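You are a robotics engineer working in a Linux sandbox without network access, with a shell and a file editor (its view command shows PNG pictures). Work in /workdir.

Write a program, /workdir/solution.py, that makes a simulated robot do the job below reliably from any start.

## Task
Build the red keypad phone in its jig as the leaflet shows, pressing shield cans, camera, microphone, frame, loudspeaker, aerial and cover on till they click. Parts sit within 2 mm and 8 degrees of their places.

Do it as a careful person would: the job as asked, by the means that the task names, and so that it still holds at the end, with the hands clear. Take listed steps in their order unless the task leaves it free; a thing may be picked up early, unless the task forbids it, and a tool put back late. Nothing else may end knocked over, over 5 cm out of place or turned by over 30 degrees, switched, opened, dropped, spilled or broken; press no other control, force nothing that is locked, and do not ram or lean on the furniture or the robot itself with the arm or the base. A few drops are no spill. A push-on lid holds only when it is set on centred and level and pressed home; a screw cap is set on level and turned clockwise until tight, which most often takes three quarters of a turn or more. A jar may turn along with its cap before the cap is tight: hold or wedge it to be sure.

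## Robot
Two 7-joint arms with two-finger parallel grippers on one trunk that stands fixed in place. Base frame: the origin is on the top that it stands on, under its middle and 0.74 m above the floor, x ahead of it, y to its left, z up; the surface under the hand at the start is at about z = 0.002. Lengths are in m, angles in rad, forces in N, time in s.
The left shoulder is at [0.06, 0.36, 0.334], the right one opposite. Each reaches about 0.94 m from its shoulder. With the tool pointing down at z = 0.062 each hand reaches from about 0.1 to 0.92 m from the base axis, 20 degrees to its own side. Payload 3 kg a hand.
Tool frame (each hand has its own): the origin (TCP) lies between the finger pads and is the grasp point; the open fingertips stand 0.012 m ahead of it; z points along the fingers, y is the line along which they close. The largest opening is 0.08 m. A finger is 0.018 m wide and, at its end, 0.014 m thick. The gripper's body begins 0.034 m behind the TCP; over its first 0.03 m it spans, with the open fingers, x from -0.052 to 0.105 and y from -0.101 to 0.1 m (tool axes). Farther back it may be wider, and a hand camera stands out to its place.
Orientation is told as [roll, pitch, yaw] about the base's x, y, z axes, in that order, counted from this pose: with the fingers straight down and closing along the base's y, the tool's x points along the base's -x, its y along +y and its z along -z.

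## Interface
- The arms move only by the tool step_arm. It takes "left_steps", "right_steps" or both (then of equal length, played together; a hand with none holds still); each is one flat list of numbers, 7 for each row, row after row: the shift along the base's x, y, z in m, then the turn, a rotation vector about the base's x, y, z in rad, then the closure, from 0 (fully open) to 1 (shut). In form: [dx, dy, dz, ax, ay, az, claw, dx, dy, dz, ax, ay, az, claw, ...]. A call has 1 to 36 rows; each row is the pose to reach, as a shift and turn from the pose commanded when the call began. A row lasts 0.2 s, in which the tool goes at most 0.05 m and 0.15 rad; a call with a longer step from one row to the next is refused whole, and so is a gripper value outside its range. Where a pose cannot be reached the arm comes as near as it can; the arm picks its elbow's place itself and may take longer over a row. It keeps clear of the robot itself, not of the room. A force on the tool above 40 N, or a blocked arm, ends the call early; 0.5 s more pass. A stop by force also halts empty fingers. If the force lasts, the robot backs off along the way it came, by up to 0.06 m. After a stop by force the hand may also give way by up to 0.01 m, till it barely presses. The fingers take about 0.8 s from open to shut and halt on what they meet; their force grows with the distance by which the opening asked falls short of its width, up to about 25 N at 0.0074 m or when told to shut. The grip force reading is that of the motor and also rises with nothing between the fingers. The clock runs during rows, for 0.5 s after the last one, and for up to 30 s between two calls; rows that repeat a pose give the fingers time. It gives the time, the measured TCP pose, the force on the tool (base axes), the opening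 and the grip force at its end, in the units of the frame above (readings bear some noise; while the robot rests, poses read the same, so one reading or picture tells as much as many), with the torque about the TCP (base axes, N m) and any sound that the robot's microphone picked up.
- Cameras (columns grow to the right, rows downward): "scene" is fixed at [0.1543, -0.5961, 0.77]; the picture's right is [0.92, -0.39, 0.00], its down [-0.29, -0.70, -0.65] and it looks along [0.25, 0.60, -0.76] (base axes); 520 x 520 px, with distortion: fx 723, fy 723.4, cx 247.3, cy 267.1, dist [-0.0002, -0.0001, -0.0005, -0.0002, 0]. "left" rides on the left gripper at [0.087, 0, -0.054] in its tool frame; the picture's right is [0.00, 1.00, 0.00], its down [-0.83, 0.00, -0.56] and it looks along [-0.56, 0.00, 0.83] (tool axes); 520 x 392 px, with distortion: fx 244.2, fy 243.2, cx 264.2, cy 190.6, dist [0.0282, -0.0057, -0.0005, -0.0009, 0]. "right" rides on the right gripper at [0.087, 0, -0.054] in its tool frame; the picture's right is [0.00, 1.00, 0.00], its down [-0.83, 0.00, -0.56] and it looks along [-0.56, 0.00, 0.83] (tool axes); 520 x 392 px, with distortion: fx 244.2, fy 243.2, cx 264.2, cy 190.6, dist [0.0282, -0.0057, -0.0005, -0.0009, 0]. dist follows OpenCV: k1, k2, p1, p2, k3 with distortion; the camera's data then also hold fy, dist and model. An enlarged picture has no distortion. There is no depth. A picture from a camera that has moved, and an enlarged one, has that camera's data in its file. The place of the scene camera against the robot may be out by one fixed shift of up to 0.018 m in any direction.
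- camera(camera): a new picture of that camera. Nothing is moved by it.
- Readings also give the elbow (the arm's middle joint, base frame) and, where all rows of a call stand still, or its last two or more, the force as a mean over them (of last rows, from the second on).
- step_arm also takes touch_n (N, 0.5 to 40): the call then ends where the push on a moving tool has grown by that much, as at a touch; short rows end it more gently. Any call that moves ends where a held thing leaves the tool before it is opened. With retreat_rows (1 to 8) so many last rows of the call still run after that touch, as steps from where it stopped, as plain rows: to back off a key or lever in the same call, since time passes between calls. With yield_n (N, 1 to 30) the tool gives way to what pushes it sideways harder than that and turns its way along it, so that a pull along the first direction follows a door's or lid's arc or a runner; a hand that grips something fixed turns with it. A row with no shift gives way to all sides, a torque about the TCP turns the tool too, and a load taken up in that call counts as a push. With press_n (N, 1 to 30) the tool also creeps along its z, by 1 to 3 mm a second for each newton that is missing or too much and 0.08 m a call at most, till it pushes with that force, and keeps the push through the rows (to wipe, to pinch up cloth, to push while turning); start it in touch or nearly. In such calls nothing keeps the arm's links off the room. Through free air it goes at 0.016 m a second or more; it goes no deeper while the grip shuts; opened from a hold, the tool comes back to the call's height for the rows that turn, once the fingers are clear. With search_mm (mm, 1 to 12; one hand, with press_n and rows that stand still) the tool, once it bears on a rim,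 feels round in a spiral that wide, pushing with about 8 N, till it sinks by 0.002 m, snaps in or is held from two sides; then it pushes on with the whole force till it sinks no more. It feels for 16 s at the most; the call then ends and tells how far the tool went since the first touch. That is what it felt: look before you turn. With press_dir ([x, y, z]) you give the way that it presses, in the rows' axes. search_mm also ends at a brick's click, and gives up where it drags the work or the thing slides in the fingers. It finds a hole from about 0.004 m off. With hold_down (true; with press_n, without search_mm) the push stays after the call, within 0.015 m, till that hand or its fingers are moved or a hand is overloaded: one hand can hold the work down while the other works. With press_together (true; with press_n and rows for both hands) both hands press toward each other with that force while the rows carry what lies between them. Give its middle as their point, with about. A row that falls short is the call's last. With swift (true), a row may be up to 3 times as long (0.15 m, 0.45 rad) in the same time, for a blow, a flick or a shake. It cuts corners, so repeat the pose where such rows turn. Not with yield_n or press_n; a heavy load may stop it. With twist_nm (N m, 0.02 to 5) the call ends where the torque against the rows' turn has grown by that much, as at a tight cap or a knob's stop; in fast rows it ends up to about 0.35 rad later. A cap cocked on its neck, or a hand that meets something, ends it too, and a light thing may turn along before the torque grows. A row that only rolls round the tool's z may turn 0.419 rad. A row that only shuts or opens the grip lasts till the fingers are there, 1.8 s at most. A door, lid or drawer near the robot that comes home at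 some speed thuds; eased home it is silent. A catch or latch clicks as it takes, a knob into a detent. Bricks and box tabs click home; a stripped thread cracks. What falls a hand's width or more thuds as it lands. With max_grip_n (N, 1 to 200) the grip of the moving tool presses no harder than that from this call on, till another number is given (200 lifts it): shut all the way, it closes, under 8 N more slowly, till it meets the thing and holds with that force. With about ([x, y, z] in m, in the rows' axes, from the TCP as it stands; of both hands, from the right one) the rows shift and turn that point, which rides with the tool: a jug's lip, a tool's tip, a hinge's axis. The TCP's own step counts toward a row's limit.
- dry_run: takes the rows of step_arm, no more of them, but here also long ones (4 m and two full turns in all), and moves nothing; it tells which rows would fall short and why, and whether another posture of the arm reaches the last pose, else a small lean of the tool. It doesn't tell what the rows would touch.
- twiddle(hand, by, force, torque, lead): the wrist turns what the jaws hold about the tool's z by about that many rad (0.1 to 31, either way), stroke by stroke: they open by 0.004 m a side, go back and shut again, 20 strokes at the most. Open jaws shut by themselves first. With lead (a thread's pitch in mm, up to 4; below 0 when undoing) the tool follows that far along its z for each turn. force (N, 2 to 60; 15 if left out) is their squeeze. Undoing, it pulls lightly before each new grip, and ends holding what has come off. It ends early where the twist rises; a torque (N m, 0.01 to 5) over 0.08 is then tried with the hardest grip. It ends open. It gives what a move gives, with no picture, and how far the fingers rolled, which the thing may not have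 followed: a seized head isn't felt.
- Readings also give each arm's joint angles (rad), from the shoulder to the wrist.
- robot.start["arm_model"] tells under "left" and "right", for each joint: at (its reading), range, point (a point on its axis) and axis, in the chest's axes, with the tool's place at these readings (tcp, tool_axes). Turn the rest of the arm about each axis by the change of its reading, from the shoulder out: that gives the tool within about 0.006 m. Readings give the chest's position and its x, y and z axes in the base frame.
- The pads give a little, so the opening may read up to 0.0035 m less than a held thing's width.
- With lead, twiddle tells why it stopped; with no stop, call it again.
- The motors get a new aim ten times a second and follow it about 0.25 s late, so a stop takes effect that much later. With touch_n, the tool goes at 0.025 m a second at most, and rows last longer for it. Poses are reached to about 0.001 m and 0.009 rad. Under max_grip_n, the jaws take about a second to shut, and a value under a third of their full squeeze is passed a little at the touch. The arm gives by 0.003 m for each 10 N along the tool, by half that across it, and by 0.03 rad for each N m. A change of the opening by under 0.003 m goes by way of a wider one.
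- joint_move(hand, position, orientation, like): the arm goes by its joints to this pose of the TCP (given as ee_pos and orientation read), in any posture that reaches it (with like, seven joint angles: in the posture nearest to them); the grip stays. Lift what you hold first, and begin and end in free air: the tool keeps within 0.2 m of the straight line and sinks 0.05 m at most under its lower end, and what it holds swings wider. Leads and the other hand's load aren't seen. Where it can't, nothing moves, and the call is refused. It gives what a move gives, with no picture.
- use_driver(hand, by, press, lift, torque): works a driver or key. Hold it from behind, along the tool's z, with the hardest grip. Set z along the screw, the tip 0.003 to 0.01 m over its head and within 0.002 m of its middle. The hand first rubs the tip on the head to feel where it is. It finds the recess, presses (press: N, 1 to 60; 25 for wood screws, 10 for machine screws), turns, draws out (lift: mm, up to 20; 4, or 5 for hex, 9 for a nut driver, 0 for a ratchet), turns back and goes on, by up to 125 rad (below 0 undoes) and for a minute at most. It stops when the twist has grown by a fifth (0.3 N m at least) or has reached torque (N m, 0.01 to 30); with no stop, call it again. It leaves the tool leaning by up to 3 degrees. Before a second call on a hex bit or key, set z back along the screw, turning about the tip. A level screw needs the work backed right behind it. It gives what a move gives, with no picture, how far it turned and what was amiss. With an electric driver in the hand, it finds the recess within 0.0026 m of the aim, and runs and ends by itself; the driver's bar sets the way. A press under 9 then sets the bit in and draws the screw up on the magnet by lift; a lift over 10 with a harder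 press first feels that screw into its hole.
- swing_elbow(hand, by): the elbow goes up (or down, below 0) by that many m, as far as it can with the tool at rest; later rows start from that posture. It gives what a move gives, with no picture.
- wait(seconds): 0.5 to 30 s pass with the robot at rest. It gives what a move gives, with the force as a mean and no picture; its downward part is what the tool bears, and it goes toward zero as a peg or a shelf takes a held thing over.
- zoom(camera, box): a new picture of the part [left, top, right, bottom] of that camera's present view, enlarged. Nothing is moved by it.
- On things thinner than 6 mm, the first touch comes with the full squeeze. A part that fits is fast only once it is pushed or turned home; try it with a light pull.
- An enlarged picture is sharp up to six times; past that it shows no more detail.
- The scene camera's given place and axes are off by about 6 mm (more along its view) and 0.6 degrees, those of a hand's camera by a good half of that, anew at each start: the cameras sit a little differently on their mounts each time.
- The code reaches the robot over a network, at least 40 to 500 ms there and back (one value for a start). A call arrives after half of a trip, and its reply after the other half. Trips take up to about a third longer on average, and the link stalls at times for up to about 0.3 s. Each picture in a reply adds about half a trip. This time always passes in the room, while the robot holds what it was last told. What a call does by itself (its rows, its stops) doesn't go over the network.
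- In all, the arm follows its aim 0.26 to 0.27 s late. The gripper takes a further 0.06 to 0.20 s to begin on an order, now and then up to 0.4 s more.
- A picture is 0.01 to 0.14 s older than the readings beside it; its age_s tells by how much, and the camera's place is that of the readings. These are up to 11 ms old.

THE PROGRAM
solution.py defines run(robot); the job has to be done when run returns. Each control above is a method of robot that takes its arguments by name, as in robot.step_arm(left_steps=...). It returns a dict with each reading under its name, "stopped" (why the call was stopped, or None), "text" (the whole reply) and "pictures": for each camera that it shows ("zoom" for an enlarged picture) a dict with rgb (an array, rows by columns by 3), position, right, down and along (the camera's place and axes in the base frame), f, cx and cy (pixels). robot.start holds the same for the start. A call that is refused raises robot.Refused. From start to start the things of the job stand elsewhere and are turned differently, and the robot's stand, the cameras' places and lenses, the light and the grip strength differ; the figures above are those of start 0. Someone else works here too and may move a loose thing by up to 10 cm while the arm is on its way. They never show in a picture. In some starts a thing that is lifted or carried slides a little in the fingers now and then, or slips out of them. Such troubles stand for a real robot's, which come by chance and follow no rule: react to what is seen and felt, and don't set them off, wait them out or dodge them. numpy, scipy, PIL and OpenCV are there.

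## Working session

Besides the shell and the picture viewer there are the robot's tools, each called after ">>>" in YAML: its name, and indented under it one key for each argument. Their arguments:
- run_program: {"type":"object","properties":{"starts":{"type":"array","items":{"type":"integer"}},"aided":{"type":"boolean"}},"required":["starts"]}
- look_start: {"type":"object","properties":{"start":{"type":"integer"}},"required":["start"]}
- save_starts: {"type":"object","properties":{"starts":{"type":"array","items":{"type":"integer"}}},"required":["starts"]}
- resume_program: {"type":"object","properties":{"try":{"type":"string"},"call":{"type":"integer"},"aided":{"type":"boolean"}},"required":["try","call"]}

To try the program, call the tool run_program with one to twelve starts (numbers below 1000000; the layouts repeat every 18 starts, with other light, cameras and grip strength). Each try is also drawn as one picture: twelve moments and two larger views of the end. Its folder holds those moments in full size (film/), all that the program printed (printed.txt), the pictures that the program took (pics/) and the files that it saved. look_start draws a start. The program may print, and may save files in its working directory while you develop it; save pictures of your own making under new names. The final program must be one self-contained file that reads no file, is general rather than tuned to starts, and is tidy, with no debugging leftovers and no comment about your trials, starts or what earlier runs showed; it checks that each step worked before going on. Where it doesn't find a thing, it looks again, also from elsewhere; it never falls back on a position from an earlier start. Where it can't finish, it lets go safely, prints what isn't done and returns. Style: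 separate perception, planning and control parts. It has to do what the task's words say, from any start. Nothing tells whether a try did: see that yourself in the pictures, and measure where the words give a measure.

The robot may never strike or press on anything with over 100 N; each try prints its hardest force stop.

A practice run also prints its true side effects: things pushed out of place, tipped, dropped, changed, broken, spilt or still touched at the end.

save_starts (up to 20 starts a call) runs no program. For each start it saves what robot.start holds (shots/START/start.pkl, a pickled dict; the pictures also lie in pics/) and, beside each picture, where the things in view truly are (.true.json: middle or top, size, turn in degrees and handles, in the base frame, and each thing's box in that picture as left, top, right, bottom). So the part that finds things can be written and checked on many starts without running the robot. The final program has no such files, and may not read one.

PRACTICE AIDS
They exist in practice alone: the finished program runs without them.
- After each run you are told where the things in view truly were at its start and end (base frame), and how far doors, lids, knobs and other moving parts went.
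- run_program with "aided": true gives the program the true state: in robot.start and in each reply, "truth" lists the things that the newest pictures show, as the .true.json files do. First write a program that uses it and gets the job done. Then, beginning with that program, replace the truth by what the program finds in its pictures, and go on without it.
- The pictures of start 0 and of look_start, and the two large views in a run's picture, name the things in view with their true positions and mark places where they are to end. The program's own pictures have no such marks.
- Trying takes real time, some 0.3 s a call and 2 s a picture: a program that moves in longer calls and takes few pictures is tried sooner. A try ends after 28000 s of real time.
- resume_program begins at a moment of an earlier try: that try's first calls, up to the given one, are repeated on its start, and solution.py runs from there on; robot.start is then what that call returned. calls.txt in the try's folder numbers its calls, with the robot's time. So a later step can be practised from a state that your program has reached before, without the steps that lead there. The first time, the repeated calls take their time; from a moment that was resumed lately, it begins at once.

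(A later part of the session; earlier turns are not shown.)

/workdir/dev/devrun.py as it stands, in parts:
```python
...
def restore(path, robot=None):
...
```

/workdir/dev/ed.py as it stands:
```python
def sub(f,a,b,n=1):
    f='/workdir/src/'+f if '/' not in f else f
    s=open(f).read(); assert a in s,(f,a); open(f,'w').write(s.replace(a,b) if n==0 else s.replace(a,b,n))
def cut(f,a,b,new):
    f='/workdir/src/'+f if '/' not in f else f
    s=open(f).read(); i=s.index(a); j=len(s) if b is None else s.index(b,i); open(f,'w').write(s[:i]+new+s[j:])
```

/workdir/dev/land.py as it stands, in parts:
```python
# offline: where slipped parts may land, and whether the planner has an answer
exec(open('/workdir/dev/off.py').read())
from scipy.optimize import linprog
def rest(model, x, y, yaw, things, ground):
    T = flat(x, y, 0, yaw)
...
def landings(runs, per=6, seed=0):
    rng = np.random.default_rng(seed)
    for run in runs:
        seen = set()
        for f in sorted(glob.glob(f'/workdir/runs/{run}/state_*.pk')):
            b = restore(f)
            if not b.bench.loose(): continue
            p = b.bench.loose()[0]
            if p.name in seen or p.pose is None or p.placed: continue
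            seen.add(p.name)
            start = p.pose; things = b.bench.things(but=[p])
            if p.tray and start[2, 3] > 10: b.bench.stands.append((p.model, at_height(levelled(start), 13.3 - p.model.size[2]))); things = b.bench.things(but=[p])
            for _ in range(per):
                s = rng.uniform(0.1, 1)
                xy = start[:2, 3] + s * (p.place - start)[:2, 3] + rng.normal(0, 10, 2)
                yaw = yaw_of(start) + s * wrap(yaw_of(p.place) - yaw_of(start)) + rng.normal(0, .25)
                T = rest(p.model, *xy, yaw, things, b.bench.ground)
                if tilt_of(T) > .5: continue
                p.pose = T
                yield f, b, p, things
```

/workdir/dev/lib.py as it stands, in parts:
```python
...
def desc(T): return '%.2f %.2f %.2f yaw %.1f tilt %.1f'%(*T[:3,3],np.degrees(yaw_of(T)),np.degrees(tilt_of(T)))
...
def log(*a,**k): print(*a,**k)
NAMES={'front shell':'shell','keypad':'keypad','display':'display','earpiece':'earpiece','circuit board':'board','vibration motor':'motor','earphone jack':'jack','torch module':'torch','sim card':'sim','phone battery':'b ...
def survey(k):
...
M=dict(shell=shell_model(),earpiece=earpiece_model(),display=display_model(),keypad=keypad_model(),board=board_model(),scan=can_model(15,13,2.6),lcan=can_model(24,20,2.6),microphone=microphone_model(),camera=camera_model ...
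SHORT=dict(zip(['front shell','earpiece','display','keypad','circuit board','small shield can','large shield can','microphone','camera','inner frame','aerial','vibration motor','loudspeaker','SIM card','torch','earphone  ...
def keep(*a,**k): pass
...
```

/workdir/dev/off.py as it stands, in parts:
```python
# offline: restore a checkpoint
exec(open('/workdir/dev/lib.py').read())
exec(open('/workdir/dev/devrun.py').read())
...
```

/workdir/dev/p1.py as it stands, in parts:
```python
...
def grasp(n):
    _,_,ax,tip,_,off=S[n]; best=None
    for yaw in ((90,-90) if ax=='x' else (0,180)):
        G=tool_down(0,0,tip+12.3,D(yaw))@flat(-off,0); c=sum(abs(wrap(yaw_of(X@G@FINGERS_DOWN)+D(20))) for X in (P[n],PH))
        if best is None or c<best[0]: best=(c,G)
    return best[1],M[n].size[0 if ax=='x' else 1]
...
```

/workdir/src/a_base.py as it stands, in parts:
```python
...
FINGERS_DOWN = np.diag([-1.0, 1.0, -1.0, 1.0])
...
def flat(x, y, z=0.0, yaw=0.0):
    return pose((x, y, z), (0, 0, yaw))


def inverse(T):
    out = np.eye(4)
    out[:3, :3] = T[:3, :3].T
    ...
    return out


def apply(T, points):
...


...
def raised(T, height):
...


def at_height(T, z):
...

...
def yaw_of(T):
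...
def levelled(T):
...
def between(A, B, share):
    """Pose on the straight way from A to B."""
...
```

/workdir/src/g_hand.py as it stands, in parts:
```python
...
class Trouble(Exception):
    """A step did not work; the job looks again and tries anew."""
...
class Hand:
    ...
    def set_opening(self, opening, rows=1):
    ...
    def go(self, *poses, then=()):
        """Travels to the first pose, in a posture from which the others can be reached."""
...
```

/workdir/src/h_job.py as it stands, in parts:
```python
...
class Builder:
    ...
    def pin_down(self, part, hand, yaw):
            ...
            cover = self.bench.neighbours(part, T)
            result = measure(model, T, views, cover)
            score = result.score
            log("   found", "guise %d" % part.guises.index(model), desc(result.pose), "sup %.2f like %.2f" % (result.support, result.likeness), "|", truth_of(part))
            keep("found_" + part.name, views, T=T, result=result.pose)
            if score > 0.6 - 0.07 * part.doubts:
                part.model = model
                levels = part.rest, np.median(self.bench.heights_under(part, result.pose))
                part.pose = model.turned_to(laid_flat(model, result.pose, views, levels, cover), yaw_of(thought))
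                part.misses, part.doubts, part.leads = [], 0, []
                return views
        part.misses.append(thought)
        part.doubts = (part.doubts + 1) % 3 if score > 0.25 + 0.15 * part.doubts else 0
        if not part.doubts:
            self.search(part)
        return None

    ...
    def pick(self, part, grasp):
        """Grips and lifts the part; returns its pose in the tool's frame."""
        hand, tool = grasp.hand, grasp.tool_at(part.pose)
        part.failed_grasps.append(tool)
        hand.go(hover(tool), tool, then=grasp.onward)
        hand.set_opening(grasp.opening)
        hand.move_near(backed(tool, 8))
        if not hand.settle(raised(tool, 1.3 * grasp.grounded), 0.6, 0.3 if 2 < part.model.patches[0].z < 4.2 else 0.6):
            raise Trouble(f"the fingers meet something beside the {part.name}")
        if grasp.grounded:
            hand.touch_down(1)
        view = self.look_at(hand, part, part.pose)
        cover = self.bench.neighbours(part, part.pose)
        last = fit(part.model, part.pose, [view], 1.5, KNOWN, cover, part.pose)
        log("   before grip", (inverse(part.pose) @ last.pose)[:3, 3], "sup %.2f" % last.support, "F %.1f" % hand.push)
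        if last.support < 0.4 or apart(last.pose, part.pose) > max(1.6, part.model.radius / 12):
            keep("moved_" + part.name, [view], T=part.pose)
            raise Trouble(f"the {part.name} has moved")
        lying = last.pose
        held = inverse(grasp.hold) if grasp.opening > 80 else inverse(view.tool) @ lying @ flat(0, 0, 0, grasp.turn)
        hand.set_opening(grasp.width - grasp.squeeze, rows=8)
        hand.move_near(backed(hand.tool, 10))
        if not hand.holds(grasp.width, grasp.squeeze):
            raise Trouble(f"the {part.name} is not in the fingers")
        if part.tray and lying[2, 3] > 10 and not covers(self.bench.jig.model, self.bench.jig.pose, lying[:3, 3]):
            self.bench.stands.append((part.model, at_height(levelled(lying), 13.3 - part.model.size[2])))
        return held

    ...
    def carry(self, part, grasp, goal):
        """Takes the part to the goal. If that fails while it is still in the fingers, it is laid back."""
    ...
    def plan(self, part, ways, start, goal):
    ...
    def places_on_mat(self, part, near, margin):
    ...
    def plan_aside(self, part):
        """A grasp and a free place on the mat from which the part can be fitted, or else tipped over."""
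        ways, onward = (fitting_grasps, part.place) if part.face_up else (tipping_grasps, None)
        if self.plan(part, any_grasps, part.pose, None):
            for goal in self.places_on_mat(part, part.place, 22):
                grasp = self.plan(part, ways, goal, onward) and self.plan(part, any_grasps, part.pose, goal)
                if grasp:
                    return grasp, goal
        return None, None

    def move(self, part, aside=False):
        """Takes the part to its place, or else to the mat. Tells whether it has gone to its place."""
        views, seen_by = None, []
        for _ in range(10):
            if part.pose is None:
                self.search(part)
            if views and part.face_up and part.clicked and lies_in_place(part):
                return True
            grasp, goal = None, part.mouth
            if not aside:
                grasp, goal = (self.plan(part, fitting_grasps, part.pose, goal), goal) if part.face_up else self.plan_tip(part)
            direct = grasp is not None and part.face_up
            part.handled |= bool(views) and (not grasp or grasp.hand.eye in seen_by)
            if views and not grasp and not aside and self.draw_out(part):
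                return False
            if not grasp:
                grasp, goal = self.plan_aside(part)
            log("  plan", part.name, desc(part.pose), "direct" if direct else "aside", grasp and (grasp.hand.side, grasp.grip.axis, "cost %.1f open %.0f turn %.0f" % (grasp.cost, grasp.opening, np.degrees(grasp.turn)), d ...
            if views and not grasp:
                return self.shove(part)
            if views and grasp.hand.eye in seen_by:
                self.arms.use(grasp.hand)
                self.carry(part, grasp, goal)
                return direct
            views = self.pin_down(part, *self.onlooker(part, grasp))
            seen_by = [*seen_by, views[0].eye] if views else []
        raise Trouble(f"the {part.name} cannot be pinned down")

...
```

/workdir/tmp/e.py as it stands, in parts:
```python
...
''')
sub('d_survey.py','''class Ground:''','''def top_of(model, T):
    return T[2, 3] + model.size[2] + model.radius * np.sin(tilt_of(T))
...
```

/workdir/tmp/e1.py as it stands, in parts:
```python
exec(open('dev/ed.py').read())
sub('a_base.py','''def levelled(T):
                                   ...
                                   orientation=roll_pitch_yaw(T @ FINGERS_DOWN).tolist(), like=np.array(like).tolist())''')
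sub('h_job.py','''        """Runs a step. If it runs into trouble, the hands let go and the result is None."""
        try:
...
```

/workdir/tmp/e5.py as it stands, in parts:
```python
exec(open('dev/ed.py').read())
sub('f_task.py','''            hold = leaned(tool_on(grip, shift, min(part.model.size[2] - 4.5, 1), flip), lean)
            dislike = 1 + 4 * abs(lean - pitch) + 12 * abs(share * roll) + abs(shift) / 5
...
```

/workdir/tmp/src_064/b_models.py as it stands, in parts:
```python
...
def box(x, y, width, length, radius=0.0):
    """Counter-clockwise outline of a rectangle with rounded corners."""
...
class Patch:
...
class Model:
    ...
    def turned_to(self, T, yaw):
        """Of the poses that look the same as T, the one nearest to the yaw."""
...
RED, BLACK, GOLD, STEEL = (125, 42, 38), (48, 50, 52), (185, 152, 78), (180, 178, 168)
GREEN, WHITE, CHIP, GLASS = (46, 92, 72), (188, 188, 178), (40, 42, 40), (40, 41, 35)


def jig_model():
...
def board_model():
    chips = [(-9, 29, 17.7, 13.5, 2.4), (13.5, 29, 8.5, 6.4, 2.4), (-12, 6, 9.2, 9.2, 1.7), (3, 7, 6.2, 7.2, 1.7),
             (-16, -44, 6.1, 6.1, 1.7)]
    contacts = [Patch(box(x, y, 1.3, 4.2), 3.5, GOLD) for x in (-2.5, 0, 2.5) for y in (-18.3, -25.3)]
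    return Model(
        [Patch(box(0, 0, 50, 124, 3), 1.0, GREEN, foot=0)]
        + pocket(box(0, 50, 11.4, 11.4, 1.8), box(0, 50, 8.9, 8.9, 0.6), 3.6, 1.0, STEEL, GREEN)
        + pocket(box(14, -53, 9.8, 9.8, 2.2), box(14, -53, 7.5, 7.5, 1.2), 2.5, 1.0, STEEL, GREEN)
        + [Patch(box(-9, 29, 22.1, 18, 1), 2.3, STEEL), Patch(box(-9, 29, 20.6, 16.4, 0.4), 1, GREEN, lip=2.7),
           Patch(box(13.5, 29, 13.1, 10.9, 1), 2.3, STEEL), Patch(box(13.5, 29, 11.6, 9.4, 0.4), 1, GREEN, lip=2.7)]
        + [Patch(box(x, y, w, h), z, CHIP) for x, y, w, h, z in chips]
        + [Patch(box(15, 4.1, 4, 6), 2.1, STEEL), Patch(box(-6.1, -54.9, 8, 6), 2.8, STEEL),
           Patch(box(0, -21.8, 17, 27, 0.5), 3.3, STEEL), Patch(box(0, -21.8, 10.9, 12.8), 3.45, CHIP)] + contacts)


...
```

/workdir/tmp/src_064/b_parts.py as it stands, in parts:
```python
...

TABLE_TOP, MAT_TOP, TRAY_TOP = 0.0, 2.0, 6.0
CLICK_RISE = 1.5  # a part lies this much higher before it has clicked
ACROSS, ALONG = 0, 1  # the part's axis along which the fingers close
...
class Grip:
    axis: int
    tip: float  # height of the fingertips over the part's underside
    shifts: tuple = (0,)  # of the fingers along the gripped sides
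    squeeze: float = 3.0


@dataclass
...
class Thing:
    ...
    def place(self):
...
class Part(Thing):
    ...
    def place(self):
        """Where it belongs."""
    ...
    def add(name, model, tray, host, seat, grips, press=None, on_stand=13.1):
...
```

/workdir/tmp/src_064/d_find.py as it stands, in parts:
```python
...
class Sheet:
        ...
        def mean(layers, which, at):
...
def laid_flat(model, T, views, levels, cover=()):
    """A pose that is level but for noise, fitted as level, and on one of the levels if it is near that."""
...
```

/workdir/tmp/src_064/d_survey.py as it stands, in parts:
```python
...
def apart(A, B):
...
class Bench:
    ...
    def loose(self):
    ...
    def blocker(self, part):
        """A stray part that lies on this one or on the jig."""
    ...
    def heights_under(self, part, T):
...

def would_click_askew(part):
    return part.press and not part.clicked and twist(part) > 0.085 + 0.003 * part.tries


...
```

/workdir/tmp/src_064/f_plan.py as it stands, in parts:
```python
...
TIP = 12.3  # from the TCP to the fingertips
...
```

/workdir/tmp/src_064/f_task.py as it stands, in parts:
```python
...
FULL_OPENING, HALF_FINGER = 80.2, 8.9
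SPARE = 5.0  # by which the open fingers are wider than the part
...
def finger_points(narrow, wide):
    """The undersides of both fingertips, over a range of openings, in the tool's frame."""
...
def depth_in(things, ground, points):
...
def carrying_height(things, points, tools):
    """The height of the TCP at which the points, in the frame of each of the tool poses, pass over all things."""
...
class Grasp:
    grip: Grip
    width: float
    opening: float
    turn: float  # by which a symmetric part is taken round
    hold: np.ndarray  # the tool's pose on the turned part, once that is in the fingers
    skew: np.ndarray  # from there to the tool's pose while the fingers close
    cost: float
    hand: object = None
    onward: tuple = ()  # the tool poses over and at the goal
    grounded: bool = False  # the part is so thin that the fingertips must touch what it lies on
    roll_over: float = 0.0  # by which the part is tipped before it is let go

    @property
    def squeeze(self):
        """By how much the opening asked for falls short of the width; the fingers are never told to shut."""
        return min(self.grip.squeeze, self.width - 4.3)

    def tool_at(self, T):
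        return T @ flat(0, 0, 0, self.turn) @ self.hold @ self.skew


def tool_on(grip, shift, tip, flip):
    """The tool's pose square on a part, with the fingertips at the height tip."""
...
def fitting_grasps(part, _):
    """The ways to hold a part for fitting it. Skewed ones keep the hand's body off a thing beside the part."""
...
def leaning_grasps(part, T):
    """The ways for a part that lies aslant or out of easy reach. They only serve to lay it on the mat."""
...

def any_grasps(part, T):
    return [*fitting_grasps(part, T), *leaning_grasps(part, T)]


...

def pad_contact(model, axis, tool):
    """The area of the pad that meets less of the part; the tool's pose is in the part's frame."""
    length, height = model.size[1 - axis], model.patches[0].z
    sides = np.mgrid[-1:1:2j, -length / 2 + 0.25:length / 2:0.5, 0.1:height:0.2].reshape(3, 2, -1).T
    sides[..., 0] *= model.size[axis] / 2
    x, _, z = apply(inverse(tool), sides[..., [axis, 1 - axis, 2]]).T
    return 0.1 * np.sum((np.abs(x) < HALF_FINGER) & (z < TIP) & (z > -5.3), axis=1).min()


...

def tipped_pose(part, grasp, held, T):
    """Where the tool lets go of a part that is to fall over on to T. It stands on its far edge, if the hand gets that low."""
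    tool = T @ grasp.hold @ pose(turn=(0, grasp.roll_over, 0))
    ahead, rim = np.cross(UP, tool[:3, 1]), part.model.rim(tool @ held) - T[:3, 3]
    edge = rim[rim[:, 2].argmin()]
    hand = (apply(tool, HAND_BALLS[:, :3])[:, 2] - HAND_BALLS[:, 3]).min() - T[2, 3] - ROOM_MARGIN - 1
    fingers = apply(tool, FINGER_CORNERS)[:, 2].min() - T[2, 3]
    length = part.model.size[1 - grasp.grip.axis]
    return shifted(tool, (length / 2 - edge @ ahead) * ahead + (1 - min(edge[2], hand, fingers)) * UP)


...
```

```bash
cd /workdir; cat > tmp/e2.py <<'EOF'
exec(open('dev/ed.py').read())
sub('b_models.py','''GREEN, WHITE, CHIP, GLASS = (46, 92, 72), (188, 188, 178), (40, 42, 40), (40, 41, 35)
''','''GREEN, WHITE, CHIP, GLASS = (46, 92, 72), (188, 188, 178), (40, 42, 40), (40, 41, 35)
SIM_HOLDER = Patch(box(0, -21.8, 17, 27, 0.5), 3.3, STEEL)
''')
sub('b_models.py','''           Patch(box(0, -21.8, 17, 27, 0.5), 3.3, STEEL), Patch(box(0, -21.8, 10.9''','''           SIM_HOLDER, Patch(box(0, -21.8, 10.9''')
sub('b_parts.py','TABLE_TOP, MAT_TOP, TRAY_TOP = 0.0, 2.0, 6.0','MAT_TOP, TRAY_TOP = 2.0, 6.0')
sub('b_parts.py','''    squeeze: float = 3.0
''','''    squeeze: float = 3.0
    block: Patch = None  # what the fingers close on, if that is not the part's body
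''')
sub('f_task.py','''    grounded: bool = False  # the part is so thin that the fingertips must touch what it lies on
''','''    grounded: bool = False  # the part is so thin that the fingertips must touch what it lies on
    leeway: float = 0.6  # for the height at which the fingertips land
''')
sub('f_task.py','''def any_grasps(part, T):
    return [*fitting_grasps(part, T), *leaning_grasps(part, T)]
''','''def cramped_grasps(part, T):
    """The ways for a part that lies close to other things: askew, and with only the edge of the pads."""
    frame = inverse(T) @ levelled(T)
    rim = part.model.rim(inverse(frame))
    twists = range(-36, 37, 12)
    for axis, twist, share in itertools.product((ACROSS, ALONG), np.radians(twists), (0, -0.5, 0.5, -1, 1)):
        width, length = part.model.size[[axis, 1 - axis]]
        shift = share * max(HALF_FINGER - 2, length / 2 - 1)
        tool = flat(0, 0, 0, twist) @ tool_on(Grip(axis, 0), shift, rim[:, 2].min() - 0.5, 0)
        x, y, _ = apply(inverse(tool), rim).T
        met = y[np.abs(x) < HALF_FINGER + 1]
        span = np.ptp(met) if len(met) else 0
        if 6 < width < 70 and -1 < span - width < 7:
            grip = Grip(axis, 0, squeeze=3 + max(span - width, 0))
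            for flip, spare in itertools.product((0, np.pi), (SPARE, SPARE / 2)):
                hold = frame @ tool @ flat(0, met.min() + span / 2, 0, flip)
                dislike = 10 + 8 * abs(twist) * bool(part.model.symmetry) + 3 * abs(share) - spare
                yield Grasp(grip, span, span + spare, 0.0, hold, np.eye(4), dislike)


def holder_grasps(part):
    """The circuit board can also be lifted by its SIM holder."""
    if any(patch is SIM_HOLDER for patch in part.model.patches):
        middle, width = SIM_HOLDER.outline.mean(0), np.ptp(SIM_HOLDER.outline[:, ACROSS])
        grip = Grip(ACROSS, part.model.patches[0].z + 0.7, block=SIM_HOLDER)
        for flip in (0, np.pi):
            yield Grasp(grip, width, width + SPARE, 0.0, tool_on(grip, middle[ALONG], grip.tip, flip), np.eye(4), 5)


def any_grasps(part, T):
    return [*fitting_grasps(part, T), *leaning_grasps(part, T), *cramped_grasps(part, T), *holder_grasps(part)]
''')
cut('f_task.py','def pad_contact(','def tipped_pose(','''def pad_contact(block, axis, tool):
    """The area of the pad that meets less of the block; the tool's pose is in the part's frame."""
    low, high = block.outline.min(0), block.outline.max(0)
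    sides = np.mgrid[low[axis]:high[axis]:2j, low[1 - axis] + 0.25:high[1 - axis]:0.5, 0.1:block.z:0.2].reshape(3, 2, -1).T
    x, _, z = apply(inverse(tool), sides[..., [axis, 1 - axis, 2]]).T
    return 0.1 * np.sum((np.abs(x) < HALF_FINGER) & (z < TIP) & (z > -5.3), axis=1).min()


def make_room(part, grasp, T, things, ground):
    """Raises the grasp until the fingers clear all round the part at T. Tells how much of a full hold is left."""
    tool, axis, block = grasp.tool_at(T), grasp.grip.axis, grasp.grip.block or part.model.patches[0]
    depth = depth_in(things, ground, apply(tool, finger_points(grasp.width, grasp.opening + 1) * [1.1, 1, 1]))
    grasp.grounded, grasp.leeway = block.z < 2 and depth > -0.3, 0.3 if 2 < block.z < 4.2 else 0.6
    lift = depth - 0.1 if grasp.grounded else max(0, depth + (0.3 if block.z < 4.6 else 0.9))
    ample = min(part.model.size[1 - axis], 14) * min(block.z, 2.2)
    full = np.clip(pad_contact(block, axis, grasp.hold @ grasp.skew), 0.7 * ample, ample)
    grasp.hold = raised(grasp.hold, lift / T[2, 2])
    share = min(1, pad_contact(block, axis, grasp.hold @ grasp.skew) / full)
    grasp.cost += 0.3 * lift + 10 * (1 - share)
    grasp.cost += sum(4 for failed in part.failed_grasps if np.abs(failed - tool)[:3, :3].max() < 0.2)
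    return share


''')
sub('h_job.py','0.6, 0.3 if 2 < part.model.patches[0].z < 4.2 else 0.6):','0.6, grasp.leeway):')
EOF
python tmp/e2.py; grep -n "TABLE_TOP" src/*.py dev/*.py
(timeout 550 python tmp/t31.py tmp/bad1.pkl 065_start53 065_start54 065_start56 > tmp/o1.txt 2>&1 &) ; timeout 550 python tmp/t31.py tmp/bad2.pkl 064_start44 064_start47 064_start51 | tail -1; sleep 8; tail -1 tmp/o1.txt; python tmp/t32.py
```

```text
Counter({'grip': 241}) 40.94793677330017
Counter({'grip': 240, 'NONE': 2, 'slide': 1}) 45.89061522483826
```

View /workdir/tmp/a.png

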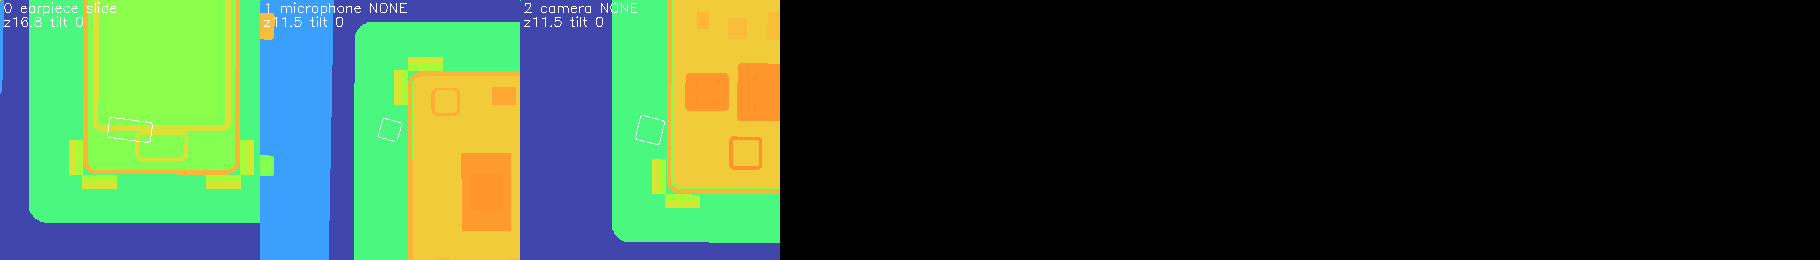

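```bash
cd /workdir; cat > tmp/e3.py <<'EOF'
exec(open('dev/ed.py').read())
sub('f_task.py','''    twists = range(-36, 37, 12)
    for axis, twist, share in itertools.product((ACROSS, ALONG), np.radians(twists), (0, -0.5, 0.5, -1, 1)):
        width, length = part.model.size[[axis, 1 - axis]]
        shift = share * max(HALF_FINGER - 2, length / 2 - 1)
''','''    shares = (0, -0.5, 0.5, -1, 1) + (-1.4, 1.4) * bool(part.model.symmetry)
    for axis, twist, share in itertools.product((ACROSS, ALONG), np.radians(range(-36, 37, 12)), shares):
        width, length = part.model.size[[axis, 1 - axis]]
        shift = share * max(HALF_FINGER - 2, length / 2 - 1)
''')
sub('f_task.py','bool(part.model.symmetry) + 3 * abs(share) - spare','(part.model.symmetry > 0) + 3 * share**2 - spare')
EOF
python tmp/e3.py
cat > tmp/t33.py <<'EOF'
# plans at the kept checkpoints, for comparing two versions of src
import sys,glob
src=sys.argv[1]
s=open('dev/off.py').read().replace("exec(open('/workdir/dev/lib.py').read())","exec(open('/workdir/dev/lib.py').read().replace('/workdir/src/',src+'/'))")
exec(s)
for run in sys.argv[2:]:
    for f in sorted(glob.glob(f'runs/{run}/state_*.pk')):
        b=restore(f)
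        if not b.bench.loose(): continue
        p=b.bench.loose()[0]
        if p.pose is None or p.placed: continue
        bl=b.bench.blocker(p); p=bl or p
        if not bl and p.name not in('large shield can','SIM card','microphone','earpiece','keypad','circuit board'): continue
        g=None if bl else b.plan(p,fitting_grasps,p.pose,p.mouth); how='direct'
        if not g: g=b.plan(p,any_grasps,p.pose,None); how='aside'
        print(run,f[-7:-3],p.name,how,g and (g.grip.axis,'%.0f %.0f'%(g.opening,g.cost),desc(g.hold@g.skew@FINGERS_DOWN)),flush=True)
EOF
R="065_start55 065_start57 065_start56 064_start50 064_start46 064_start47 065_start52"
(timeout 550 python tmp/t33.py /workdir/tmp/src_064 $R > tmp/o1.txt 2>&1 &) ; timeout 550 python tmp/t33.py /workdir/src $R > tmp/o2.txt 2>&1; sleep 3; wc -l tmp/o1.txt tmp/o2.txt; diff tmp/o1.txt tmp/o2.txt | cut -c1-150 | head -70
```

```text
   65 tmp/o1.txt
   65 tmp/o2.txt
  130 total
4c4
< 065_start55 0289 circuit board direct (0, '80 4', '-12.50 0.00 12.37 yaw 90.0 tilt 0.0')
---
> 065_start55 0289 circuit board direct (0, '80 4', '-12.50 0.00 12.38 yaw 90.0 tilt 0.0')
10c10
< 065_start55 0781 SIM card direct (1, '30 5', '0.00 0.00 10.93 yaw 0.0 tilt 0.0')
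---
> 065_start55 0781 SIM card direct (1, '30 5', '0.00 0.00 10.98 yaw 0.0 tilt 0.0')
13c13
< 065_start57 0252 circuit board aside (0, '56 13', '0.00 5.44 12.11 yaw 90.0 tilt 52.0')
---
> 065_start57 0252 circuit board aside (0, '55 10', '-0.00 61.00 11.80 yaw -90.0 tilt 0.0')
26c26
< 065_start56 0330 large shield can aside (0, '30 11', '-0.00 -9.25 14.48 yaw 90.0 tilt 15.0')
---
> 065_start56 0330 large shield can aside (0, '34 11', '1.86 -4.06 12.60 yaw 114.0 tilt 0.0')
34c34
< 064_start50 0471 microphone direct (1, '12 7', '5.00 0.00 12.67 yaw 0.0 tilt 0.0')
---
> 064_start50 0471 microphone direct (1, '12 8', '5.00 0.00 12.87 yaw 0.0 tilt 0.0')
52c52
< 065_start52 0288 circuit board aside None
---
> 065_start52 0288 circuit board aside (0, '22 5', '0.00 -21.80 14.00 yaw 90.0 tilt 0.0')
54,65c54,65
< 065_start52 0310 circuit board aside None
< 065_start52 0316 circuit board aside None
< 065_start52 0322 circuit board aside None
< 065_start52 0328 circuit board aside None
< 065_start52 0334 circuit board aside None
< 065_start52 0340 circuit board aside None
< 065_start52 0346 circuit board aside None
< 065_start52 0352 circuit board aside None
< 065_start52 0358 circuit board aside None
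< 065_start52 0364 circuit board aside None
< 065_start52 0370 circuit board aside None
< 065_start52 0376 circuit board aside None
---
> 065_start52 0310 circuit board aside (0, '22 5', '0.00 -21.80 14.00 yaw 90.0 tilt 0.0')
> 065_start52 0316 circuit board aside (0, '22 5', '0.00 -21.80 14.00 yaw 90.0 tilt 0.0')
> 065_start52 0322 circuit board aside (0, '22 5', '0.00 -21.80 14.00 yaw 90.0 tilt 0.0')
> 065_start52 0328 circuit board aside (0, '22 5', '0.00 -21.80 14.00 yaw 90.0 tilt 0.0')
> 065_start52 0334 circuit board aside (0, '22 5', '0.00 -21.80 14.00 yaw 90.0 tilt 0.0')
> 065_start52 0340 circuit board aside (0, '22 5', '0.00 -21.80 14.00 yaw 90.0 tilt 0.0')
> 065_start52 0346 circuit board aside (0, '22 5', '0.00 -21.80 14.00 yaw 90.0 tilt 0.0')
> 065_start52 0352 circuit board aside (0, '22 5', '0.00 -21.80 14.00 yaw 90.0 tilt 0.0')
> 065_start52 0358 circuit board aside (0, '22 5', '0.00 -21.80 14.00 yaw 90.0 tilt 0.0')
> 065_start52 0364 circuit board aside (0, '22 5', '0.00 -21.80 14.00 yaw 90.0 tilt 0.0')
> 065_start52 0370 circuit board aside (0, '22 5', '0.00 -21.80 14.00 yaw 90.0 tilt 0.0')
> 065_start52 0376 circuit board aside (0, '22 5', '0.00 -21.80 14.00 yaw 90.0 tilt 0.0')
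```

```bash
cd /workdir; cat > tmp/e4.py <<'EOF'
exec(open('dev/ed.py').read())
sub('f_task.py','''        shift = share * max(HALF_FINGER - 2, length / 2 - 1)
''','''        shift = share * np.clip(length / 2 - 1, HALF_FINGER - 2, 30)
''')
sub('f_task.py','''def any_grasps(part, T):
    return [*fitting_grasps(part, T), *leaning_grasps(part, T), *cramped_grasps(part, T), *holder_grasps(part)]
''','''def plain_grasps(part, T):
    return [*fitting_grasps(part, T), *leaning_grasps(part, T), *holder_grasps(part)]
''')
sub('f_task.py','dislike = 10 + 8 * abs(twist)','dislike = 6 + 8 * abs(twist)')
cut('h_job.py','''        if self.plan(part, any_grasps, part.pose, None):''','''    def move(self''','''        for lifts in (plain_grasps, cramped_grasps):
            for goal in self.places_on_mat(part, part.place, 22) if self.plan(part, lifts, part.pose, None) else ():
                grasp = self.plan(part, ways, goal, onward) and self.plan(part, lifts, part.pose, goal)
                if grasp:
                    return grasp, goal
        return None, None

''')
sub('/workdir/dev/land.py','from scipy.optimize import linprog','from scipy.optimize import linprog\ndef any_grasps(p,T): return [*plain_grasps(p,T),*cramped_grasps(p,T)]')
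EOF
python tmp/e4.py; grep -n any_grasps src/*.py; R=runs/065_start52/state_0310.pk dev/build.sh dev/x2.py; grep -n "065_start57" tmp/o2.txt | cut -c1-130;  grep -n -A45 "== microphone" runs/065_start57/printed.txt | cut -c1-170 | head -75
```

```text
11:065_start57 0148 earpiece direct (0, '20 2', '0.00 -4.80 12.90 yaw 90.0 tilt 0.0')
12:065_start57 0217 keypad direct (0, '55 3', '0.00 0.00 15.00 yaw -90.0 tilt 0.0')
13:065_start57 0252 circuit board aside (0, '55 10', '-0.00 61.00 11.80 yaw -90.0 tilt 0.0')
14:065_start57 0280 circuit board direct (0, '55 3', '0.00 0.00 11.80 yaw 90.0 tilt 0.0')
15:065_start57 0369 large shield can aside None
16:065_start57 0382 large shield can direct (1, '25 1', '0.00 0.00 12.80 yaw 0.0 tilt 0.0')
17:065_start57 0397 large shield can direct (1, '22 4', '0.00 0.00 12.80 yaw 0.0 tilt 0.0')
18:065_start57 0434 large shield can direct (1, '25 1', '0.00 0.00 12.80 yaw 0.0 tilt 0.0')
19:065_start57 0504 microphone direct (0, '12 1', '0.00 5.00 12.30 yaw -90.0 tilt 0.0')
20:065_start57 0552 microphone aside None
21:065_start57 0564 microphone aside None
22:065_start57 0853 SIM card direct (0, '20 15', '0.00 0.00 9.30 yaw -90.0 tilt 0.0')
162:== microphone clock 715.6
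163- -- try microphone None call 504 real 717
164-  plan microphone 255.99 -123.23 13.10 yaw -87.3 tilt 0.0 direct ('left', 0, 'cost 1.2 open 12 turn 0', '0.00 5.00 12.30 yaw -90.0 tilt 0.0')
165-   steep 0.87 0.92 -0.43 -0.00 yaw 2.4 tilt 0.0
166-   found guise 0 255.72 -124.24 13.25 yaw -84.4 tilt 3.1 sup 0.90 like 0.99 | None
167-  plan microphone 255.48 -124.38 13.10 yaw -84.9 tilt 0.0 direct ('left', 0, 'cost 1.2 open 12 turn 0', '0.00 5.00 12.30 yaw -90.0 tilt 0.0')
168-   before grip [-0.03 -0.4  -0.01] sup 0.91 F -0.4
169-   held [-0.15 -0.01  1.34] [0.92 7.08 0.03] sup 0.78 w 6.40
170-    low 1 floor 38
171-   held [ 0.32 -0.    0.02] [1.41 3.27 0.04] sup 0.76 w 6.40
172-   release at [-0.   -0.    2.71] F -0.8
173-   host circuit board -0.75 -0.10 15.00 yaw 0.4 tilt 0.0
174-   host front shell -0.71 0.29 10.00 yaw 0.1 tilt 0.0 sup 0.77 vis 0.23
175-   RESULT microphone [-0.02 -0.65 -0.4 ] [-5.17  1.32  8.51] misfit 0.89 -0.01 sup 0.70 like 0.82 marks 0.64 | None
176-the microphone has not gone into its place
177:== microphone clock 770.0
178- -- try microphone None call 552 real 762
179-  plan microphone 261.48 6.14 17.70 yaw -80.8 tilt 5.3 aside None
180-   steep 0.75 0.70 1.14 0.12 yaw -0.3 tilt 5.3
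181-    guise 0 0.76 sup 0.66 like 0.81 marks 0.57 corner 0.98 E 0.49 cred 1.0 262.86 5.50 17.78 yaw -82.6 tilt 5.5 
182-    guise 1 0.30 sup 0.70 like 0.61 marks 0.35 corner 0.98 E 0.00 cred 0.8 262.80 5.49 17.66 yaw -82.8 tilt 5.4 
183-    guise 2 0.18 sup 0.55 like 0.67 marks 0.35 corner 0.45 E 0.00 cred 0.8 263.67 8.78 15.21 yaw -29.7 tilt 6.6 
184-   found guise 0 262.86 5.50 17.78 yaw -82.6 tilt 5.5 sup 0.66 like 0.81 | None
185-  plan microphone 261.48 6.14 17.70 yaw -80.8 tilt 5.3 aside None
186-   steep 0.76 0.01 0.72 0.06 yaw -0.2 tilt 5.3
187-    guise 0 0.76 sup 0.69 like 0.82 marks 0.60 corner 0.98 E 0.54 cred 1.0 262.24 6.36 17.49 yaw -81.5 tilt 2.1 
188-    guise 1 0.30 sup 0.74 like 0.61 marks 0.35 corner 0.98 E 0.00 cred 0.8 262.25 6.33 17.32 yaw -81.6 tilt 1.9 
189-    guise 2 0.23 sup 0.61 like 0.96 marks 0.35 corner 0.76 E 0.00 cred 0.8 261.99 3.60 17.48 yaw 14.2 tilt 44.6 
190-   found guise 0 262.24 6.36 17.49 yaw -81.5 tilt 2.1 sup 0.69 like 0.82 | None
191-  plan microphone 262.24 5.81 18.00 yaw -82.2 tilt 0.0 aside None
192-  slide to False
193-  push None None
194-there is no way to grip the microphone
195:== microphone clock 797.5
196- -- try microphone None call 564 real 807
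197-  plan microphone 262.24 5.81 18.00 yaw -82.2 tilt 0.0 aside None
198-   steep 0.77 0.20 0.37 -0.00 yaw 1.3 tilt 0.0
199-    guise 0 0.77 sup 0.69 like 0.87 marks 0.75 corner 0.98 E 0.65 cred 1.0 262.32 5.59 19.76 yaw -81.0 tilt 3.4 
200-    guise 1 0.32 sup 0.68 like 0.61 marks 0.35 corner 0.98 E 0.00 cred 0.8 262.75 5.54 17.61 yaw -80.8 tilt 4.5 
201-    guise 2 0.16 sup 0.65 like 0.89 marks 0.35 corner 0.63 E 0.00 cred 0.8 257.54 5.02 13.01 yaw -85.2 tilt 21.4 sunk
202-   found guise 0 262.32 5.59 19.76 yaw -81.0 tilt 3.4 sup 0.69 like 0.87 | None
203-  plan microphone 262.34 5.72 19.70 yaw -80.5 tilt 0.0 direct ('left', 0, 'cost 3.0 open 12 turn 0', '0.00 5.00 12.70 yaw -90.0 tilt 0.0')
204-   before grip [ 0.17 -0.13 -0.02] sup 0.86 F 0.2
205-   held [ 0.14 -0.01 -0.15] [ 1.66 -0.01  0.04] sup 0.83 w 6.30
206-    low 1 floor 39
207-   held [ 0.   -0.01  0.03] [0.61 0.36 0.01] sup 0.83 w 6.30
208-   release at [-0.   -0.    0.75] F -0.5
209-   host circuit board -0.15 0.15 15.00 yaw 0.3 tilt 0.0
210-   host front shell -0.20 0.35 10.00 yaw 0.0 tilt 0.0 sup 0.76 vis 0.22
211-   RESULT microphone [-0.21 -0.59 -0.39] [-5.14 -1.29  2.2 ] misfit 0.63 -0.02 sup 0.69 like 0.81 marks 0.64 | None
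212-    press z 22.20 F -0.7
213-      heard snap at call 602 step_arm
214-    press z 21.00 F 0.1
215-   host circuit board -0.37 0.15 15.00 yaw 0.1 tilt 0.0
216-   host front shell -0.38 0.35 10.00 yaw 0.1 tilt 0.0 sup 0.77 vis 0.22
217-   RESULT microphone [ 0.13 -0.05  0.26] [-2.12 -0.46  1.66] misfit 0.19 0.41 sup 0.86 like 0.99 marks 0.96 | None
218-== camera clock 892.8
219- -- try camera None call 611 real 874
220-  plan camera 312.88 -259.60 13.10 yaw -85.3 tilt 0.0 direct ('left', 0, 'cost 3.1 open 13 turn 0', '0.00 -5.00 13.30 yaw 90.0 tilt 0.0')
221-   steep 0.76 0.22 0.37 0.00 yaw 0.3 tilt 0.0
222-   found guise 0 313.42 -259.62 13.33 yaw -85.1 tilt 3.0 sup 0.78 like 1.00 | None
223-  plan camera 313.53 -259.51 13.10 yaw -84.7 tilt 0.0 direct ('left', 0, 'cost 3.2 open 13 turn 0', '0.00 -5.00 13.30 yaw -90.0 tilt 0.0')
224-   before grip [ 0.4  -1.22  0.  ] sup 0.76 F 0.9
225-   held [-0.51 -0.03  0.85] [ 0.03 -0.21 -0.11] sup 0.63 w 7.80
226-    low 3 floor 39
227-   held [-0.15 -0.01 -0.16] [ 0.81  1.75 -0.02] sup 0.71 w 7.80
228-   release at [ 0.  -0.   1.5] F 0.6
229-   host circuit board -0.04 0.14 15.00 yaw 0.2 tilt 0.0
230-   host front shell 0.03 0.20 10.00 yaw 0.0 tilt 0.0 sup 0.81 vis 0.35
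231-   RESULT camera [0.24 2.2  3.15] [-1.6   0.98  0.49] misfit 2.29 3.34 sup 0.69 like 0.93 marks 0.66 | None
232-      heard snap at call 651 step_arm
233-    touch z 23.40 F 0.2
234-    drag z 23.80 F 1.3
235-== camera clock 961.9
236- -- try camera None call 653 real 919
```

>>> resume_program:
  try: "065_start52"
  call: 310
  aided: true

```text
start 52: the program ran to its end; ended at 416 s after 67 calls; force stops 0; side effects: none; picture: runs/066_start52/film.png
truly, at the start (base frame, m): front shell middle [0.546, 0.376, 0.006], turned 118.0 degrees; keypad middle [0.218, 0.165, 0.015], turned -94.0 degrees; display middle [0.228, 0.244, 0.015], turned -101.0 degrees; earpiece middle [0.356, -0.022, 0.015], turned -89.0 degrees; vibration motor middle [0.311, -0.115, 0.015], turned -89.0 degrees; earphone jack middle [0.312, -0.159, 0.016], turned -89.0 degrees; torch module middle [0.261, -0.022, 0.016], turned -89.0 degrees; sim card middle [0.264, -0.148, 0.013], turned -89.0 degrees; phone battery middle [0.504, -0.202, 0.006], turned 3.0 degrees; large shield can middle [0.11, -0.054, 0.001], turned 110.0 degrees; small shield can middle [0.357, -0.116, 0.012], turned -89.0 degrees; phone camera middle [0.358, -0.158, 0.016], turned -89.0 degrees; microphone middle [0.309, -0.019, 0.014], turned -89.0 degrees; inner frame middle [0.456, 0.188, 0.005], turned -23.0 degrees; round loudspeaker middle [0.31, -0.065, 0.016], turned -89.0 degrees; aerial middle [0.263, -0.084, 0.015], turned -89.0 degrees
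truly, at the end (base frame, m): front shell middle [0.315, 0.07, 0.016], turned -90.0 degrees; circuit board middle [0.315, 0.07, 0.019], turned -90.0 degrees; vibration motor middle [0.311, -0.115, 0.015], turned -89.0 degrees; earphone jack middle [0.312, -0.159, 0.016], turned -89.0 degrees; torch module middle [0.261, -0.022, 0.016], turned -89.0 degrees; sim card middle [0.264, -0.148, 0.013], turned -89.0 degrees; phone battery middle [0.504, -0.202, 0.006], turned 3.0 degrees; small shield can middle [0.357, -0.116, 0.012], turned -89.0 degrees; phone camera middle [0.358, -0.158, 0.016], turned -89.0 degrees; microphone middle [0.309, -0.019, 0.014], turned -89.0 degrees; inner frame middle [0.456, 0.188, 0.005], turned -23.0 degrees; round loudspeaker middle [0.31, -0.065, 0.016], turned -89.0 degrees; aerial middle [0.263, -0.084, 0.015], turned -89.0 degrees; back cover middle [0.448, -0.043, 0.008], turned 13.0 degrees; pillar middle [0.395, -0.395, 0.086], turned -90.0 degrees; gooseneck light middle [0.335, -0.403, 0.048], turned -90.0 degrees
 -- try circuit board None call 310 real 161
  plan circuit board 317.13 148.99 4.46 yaw -95.8 tilt 2.6 aside ('right', 0, 'cost 5.4 open 22 turn 0', '0.00 -21.80 14.00 yaw 90.0 tilt 0.0')
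   steep 0.58 -0.30 -0.12 -0.00 yaw 0.0 tilt 0.0
    guise 0 0.58 sup 0.89 like 0.91 marks 0.89 corner 0.97 E 0.83 cred 1.0 317.02 149.29 4.78 yaw -95.8 tilt 2.7 
    guise 1 0.40 sup 0.75 like 0.78 marks 0.35 corner 0.97 E 0.30 cred 0.8 315.80 149.42 2.33 yaw 84.2 tilt 2.0 
   found guise 0 317.02 149.29 4.78 yaw -95.8 tilt 2.7 sup 0.89 like 0.91 | true [317 149   7] yaw -96.0 tilt 3
  plan circuit board 317.02 149.29 4.78 yaw -95.8 tilt 2.7 aside ('right', 0, 'cost 5.4 open 22 turn 0', '0.00 -21.80 14.00 yaw 90.0 tilt 0.0')
   before grip [ 0.34  0.73 -0.33] sup 0.87 F -0.3
   held [-0.4   0.25  0.  ] [ 0.05  0.35 -0.23] sup 0.87 w 16.40
    low 1 floor 43
   held [-0.03 -0.28  0.14] [-0.15 -0.08 -0.04] sup 0.86 w 16.40
   release at [-0.  0.  0.] F 0.8
 -- try circuit board true [360 200   4] yaw 0.0 tilt 0 call 335 real 180
  plan circuit board 360.28 200.01 1.67 yaw -0.2 tilt 0.0 direct ('right', 0, 'cost 3.6 open 55 turn 0', '0.00 -15.00 12.55 yaw 90.0 tilt 0.0')
   steep 0.65 -0.09 -0.33 -0.00 yaw -0.0 tilt 0.0
    guise 0 0.63 sup 0.88 like 0.90 marks 0.88 corner 0.98 E 0.85 cred 1.0 360.19 199.62 2.36 yaw -0.2 tilt 0.3 
    guise 1 0.44 sup 0.86 like 0.77 marks 0.35 corner 0.98 E 0.00 cred 0.8 360.19 199.71 -0.46 yaw -0.2 tilt 0.2 sunk
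   found guise 0 360.19 199.62 2.36 yaw -0.2 tilt 0.3 sup 0.88 like 0.90 | true [360 200   4] yaw 0.0 tilt 0
  plan circuit board 360.20 199.97 2.00 yaw -0.2 tilt 0.0 direct ('right', 0, 'cost 2.1 open 55 turn 0', '0.00 0.00 12.20 yaw 90.0 tilt 0.0')
    touch z 2.00 F 1.0
   before grip [ 0.07  0.03 -0.26] sup 0.86 F 1.0
   held [ 0.36 -0.08 -0.  ] [-0.16 -0.05 -0.  ] sup 0.86 w 49.30
    low 1 floor 37
   held [-0.01  0.06 -0.04] [ 0.03  0.06 -0.  ] sup 0.86 w 49.30
   release at [ 0.   -0.    2.46] F 0.9
   RESULT circuit board [0.04 0.01 0.05] [-0.1  -0.49 -0.  ] misfit 0.04 0.37 sup 0.84 like 0.92 marks 0.88 | true [315  70  19] yaw -90.0 tilt 0
true [315  70  19] yaw -90.0 tilt 0
Not fitted: small shield can, large shield can, microphone, camera, inner frame, aerial, vibration motor, loudspeaker, SIM card, torch, earphone jack, battery, back cover
clock 415.6
```

```bash
cd /workdir; cat > tmp/e5.py <<'EOF'
exec(open('dev/ed.py').read())
sub('d_survey.py','''def would_click_askew(part):''','''def borne_by_catch(part, T):
    """The measured pose T, raised where a part that has yet to click seems to lie deeper than it can."""
    rise = part.place[2, 3] + CLICK_RISE - T[2, 3]
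    caught = part.press and part.face_up and not part.clicked and apart(T, part.place) < 2.5
    return raised(levelled(T), rise) if caught and 0.5 < rise < 3 else T


def would_click_askew(part):''')
sub('h_job.py','''                part.pose = model.turned_to(laid_flat(model, result.pose, views, levels, cover), yaw_of(thought))
''','''                T = laid_flat(model, result.pose, views, levels, cover)
                part.pose = borne_by_catch(part, model.turned_to(T, yaw_of(thought)))
''')
EOF
python tmp/e5.py
cat > dev/x5.py <<'EOF'

# ---- practice harness: lets some parts fall near the jig, to exercise the recovery ----
_lay5, _dropped, _rng = Builder.lay, set(), []
def _lay_or_drop(self, part, grasp, held, goal):
    if not _rng: _rng.append(np.random.default_rng(int(1e6 * abs(self.start['left_contact_force'][0]) + 1e4 * abs(self.start['right_ee_pos'][0]) + 1e3 * abs(self.start['right_contact_force'][1]))))
    rng = _rng[0]
    if part.name in _dropped or apart(goal, part.place) > 1 or grasp.roll_over or rng.random() > 0.36:
        if apart(goal, part.place) < 1: _dropped.add(part.name)
        return _lay5(self, part, grasp, held, goal)
    _dropped.add(part.name)
    hand, things = grasp.hand, self.bench.things(but=[part])
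    there = None
    for k in range(14):
        s = max(0.3, 1 - rng.uniform(0, 110) / apart(part.pose, goal))
        T = between(levelled(part.pose @ flat(0, 0, 0, grasp.turn)), goal, s) @ flat(*rng.normal(0, 8, 2), 0, rng.normal(0, .25))
        T = at_height(T, self.bench.heights_under(part, T).max())
        if there is None: there = T
        if not any(make_room(part, g, T, things, self.bench.ground) > 0.2 for g in plain_grasps(part, T)):
            there = T; break
        if k == 0 and rng.random() < 0.35: break
    load = np.vstack([part.model.rim(held)[::4], finger_points(grasp.width, grasp.width)[::40]])
    tool = there @ inverse(held)
    hand.planner.carry(load, carrying_height(things, load, (hand.tool, tool)))
    hand.rise(); hand.go(at_height(tool, hand.planner.floor))
    hand.set_opening(grasp.width + 8); hand.planner.carry()
    on = (goal - there)[:3, 3] * [1, 1, 0]
    hand.shift(on * min(1, rng.uniform(5, 45) / np.linalg.norm(on)) + [0, 0, 3])
    part.pose = hand.tool @ held @ flat(0, 0, 0, -grasp.turn)
    raise Trouble(f'HARNESS drop {part.name} at ' + desc(inverse(self.bench.jig.pose) @ there))
Builder.lay = _lay_or_drop
EOF
dev/build.sh dev/x5.py
```

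```text
(no output)
```

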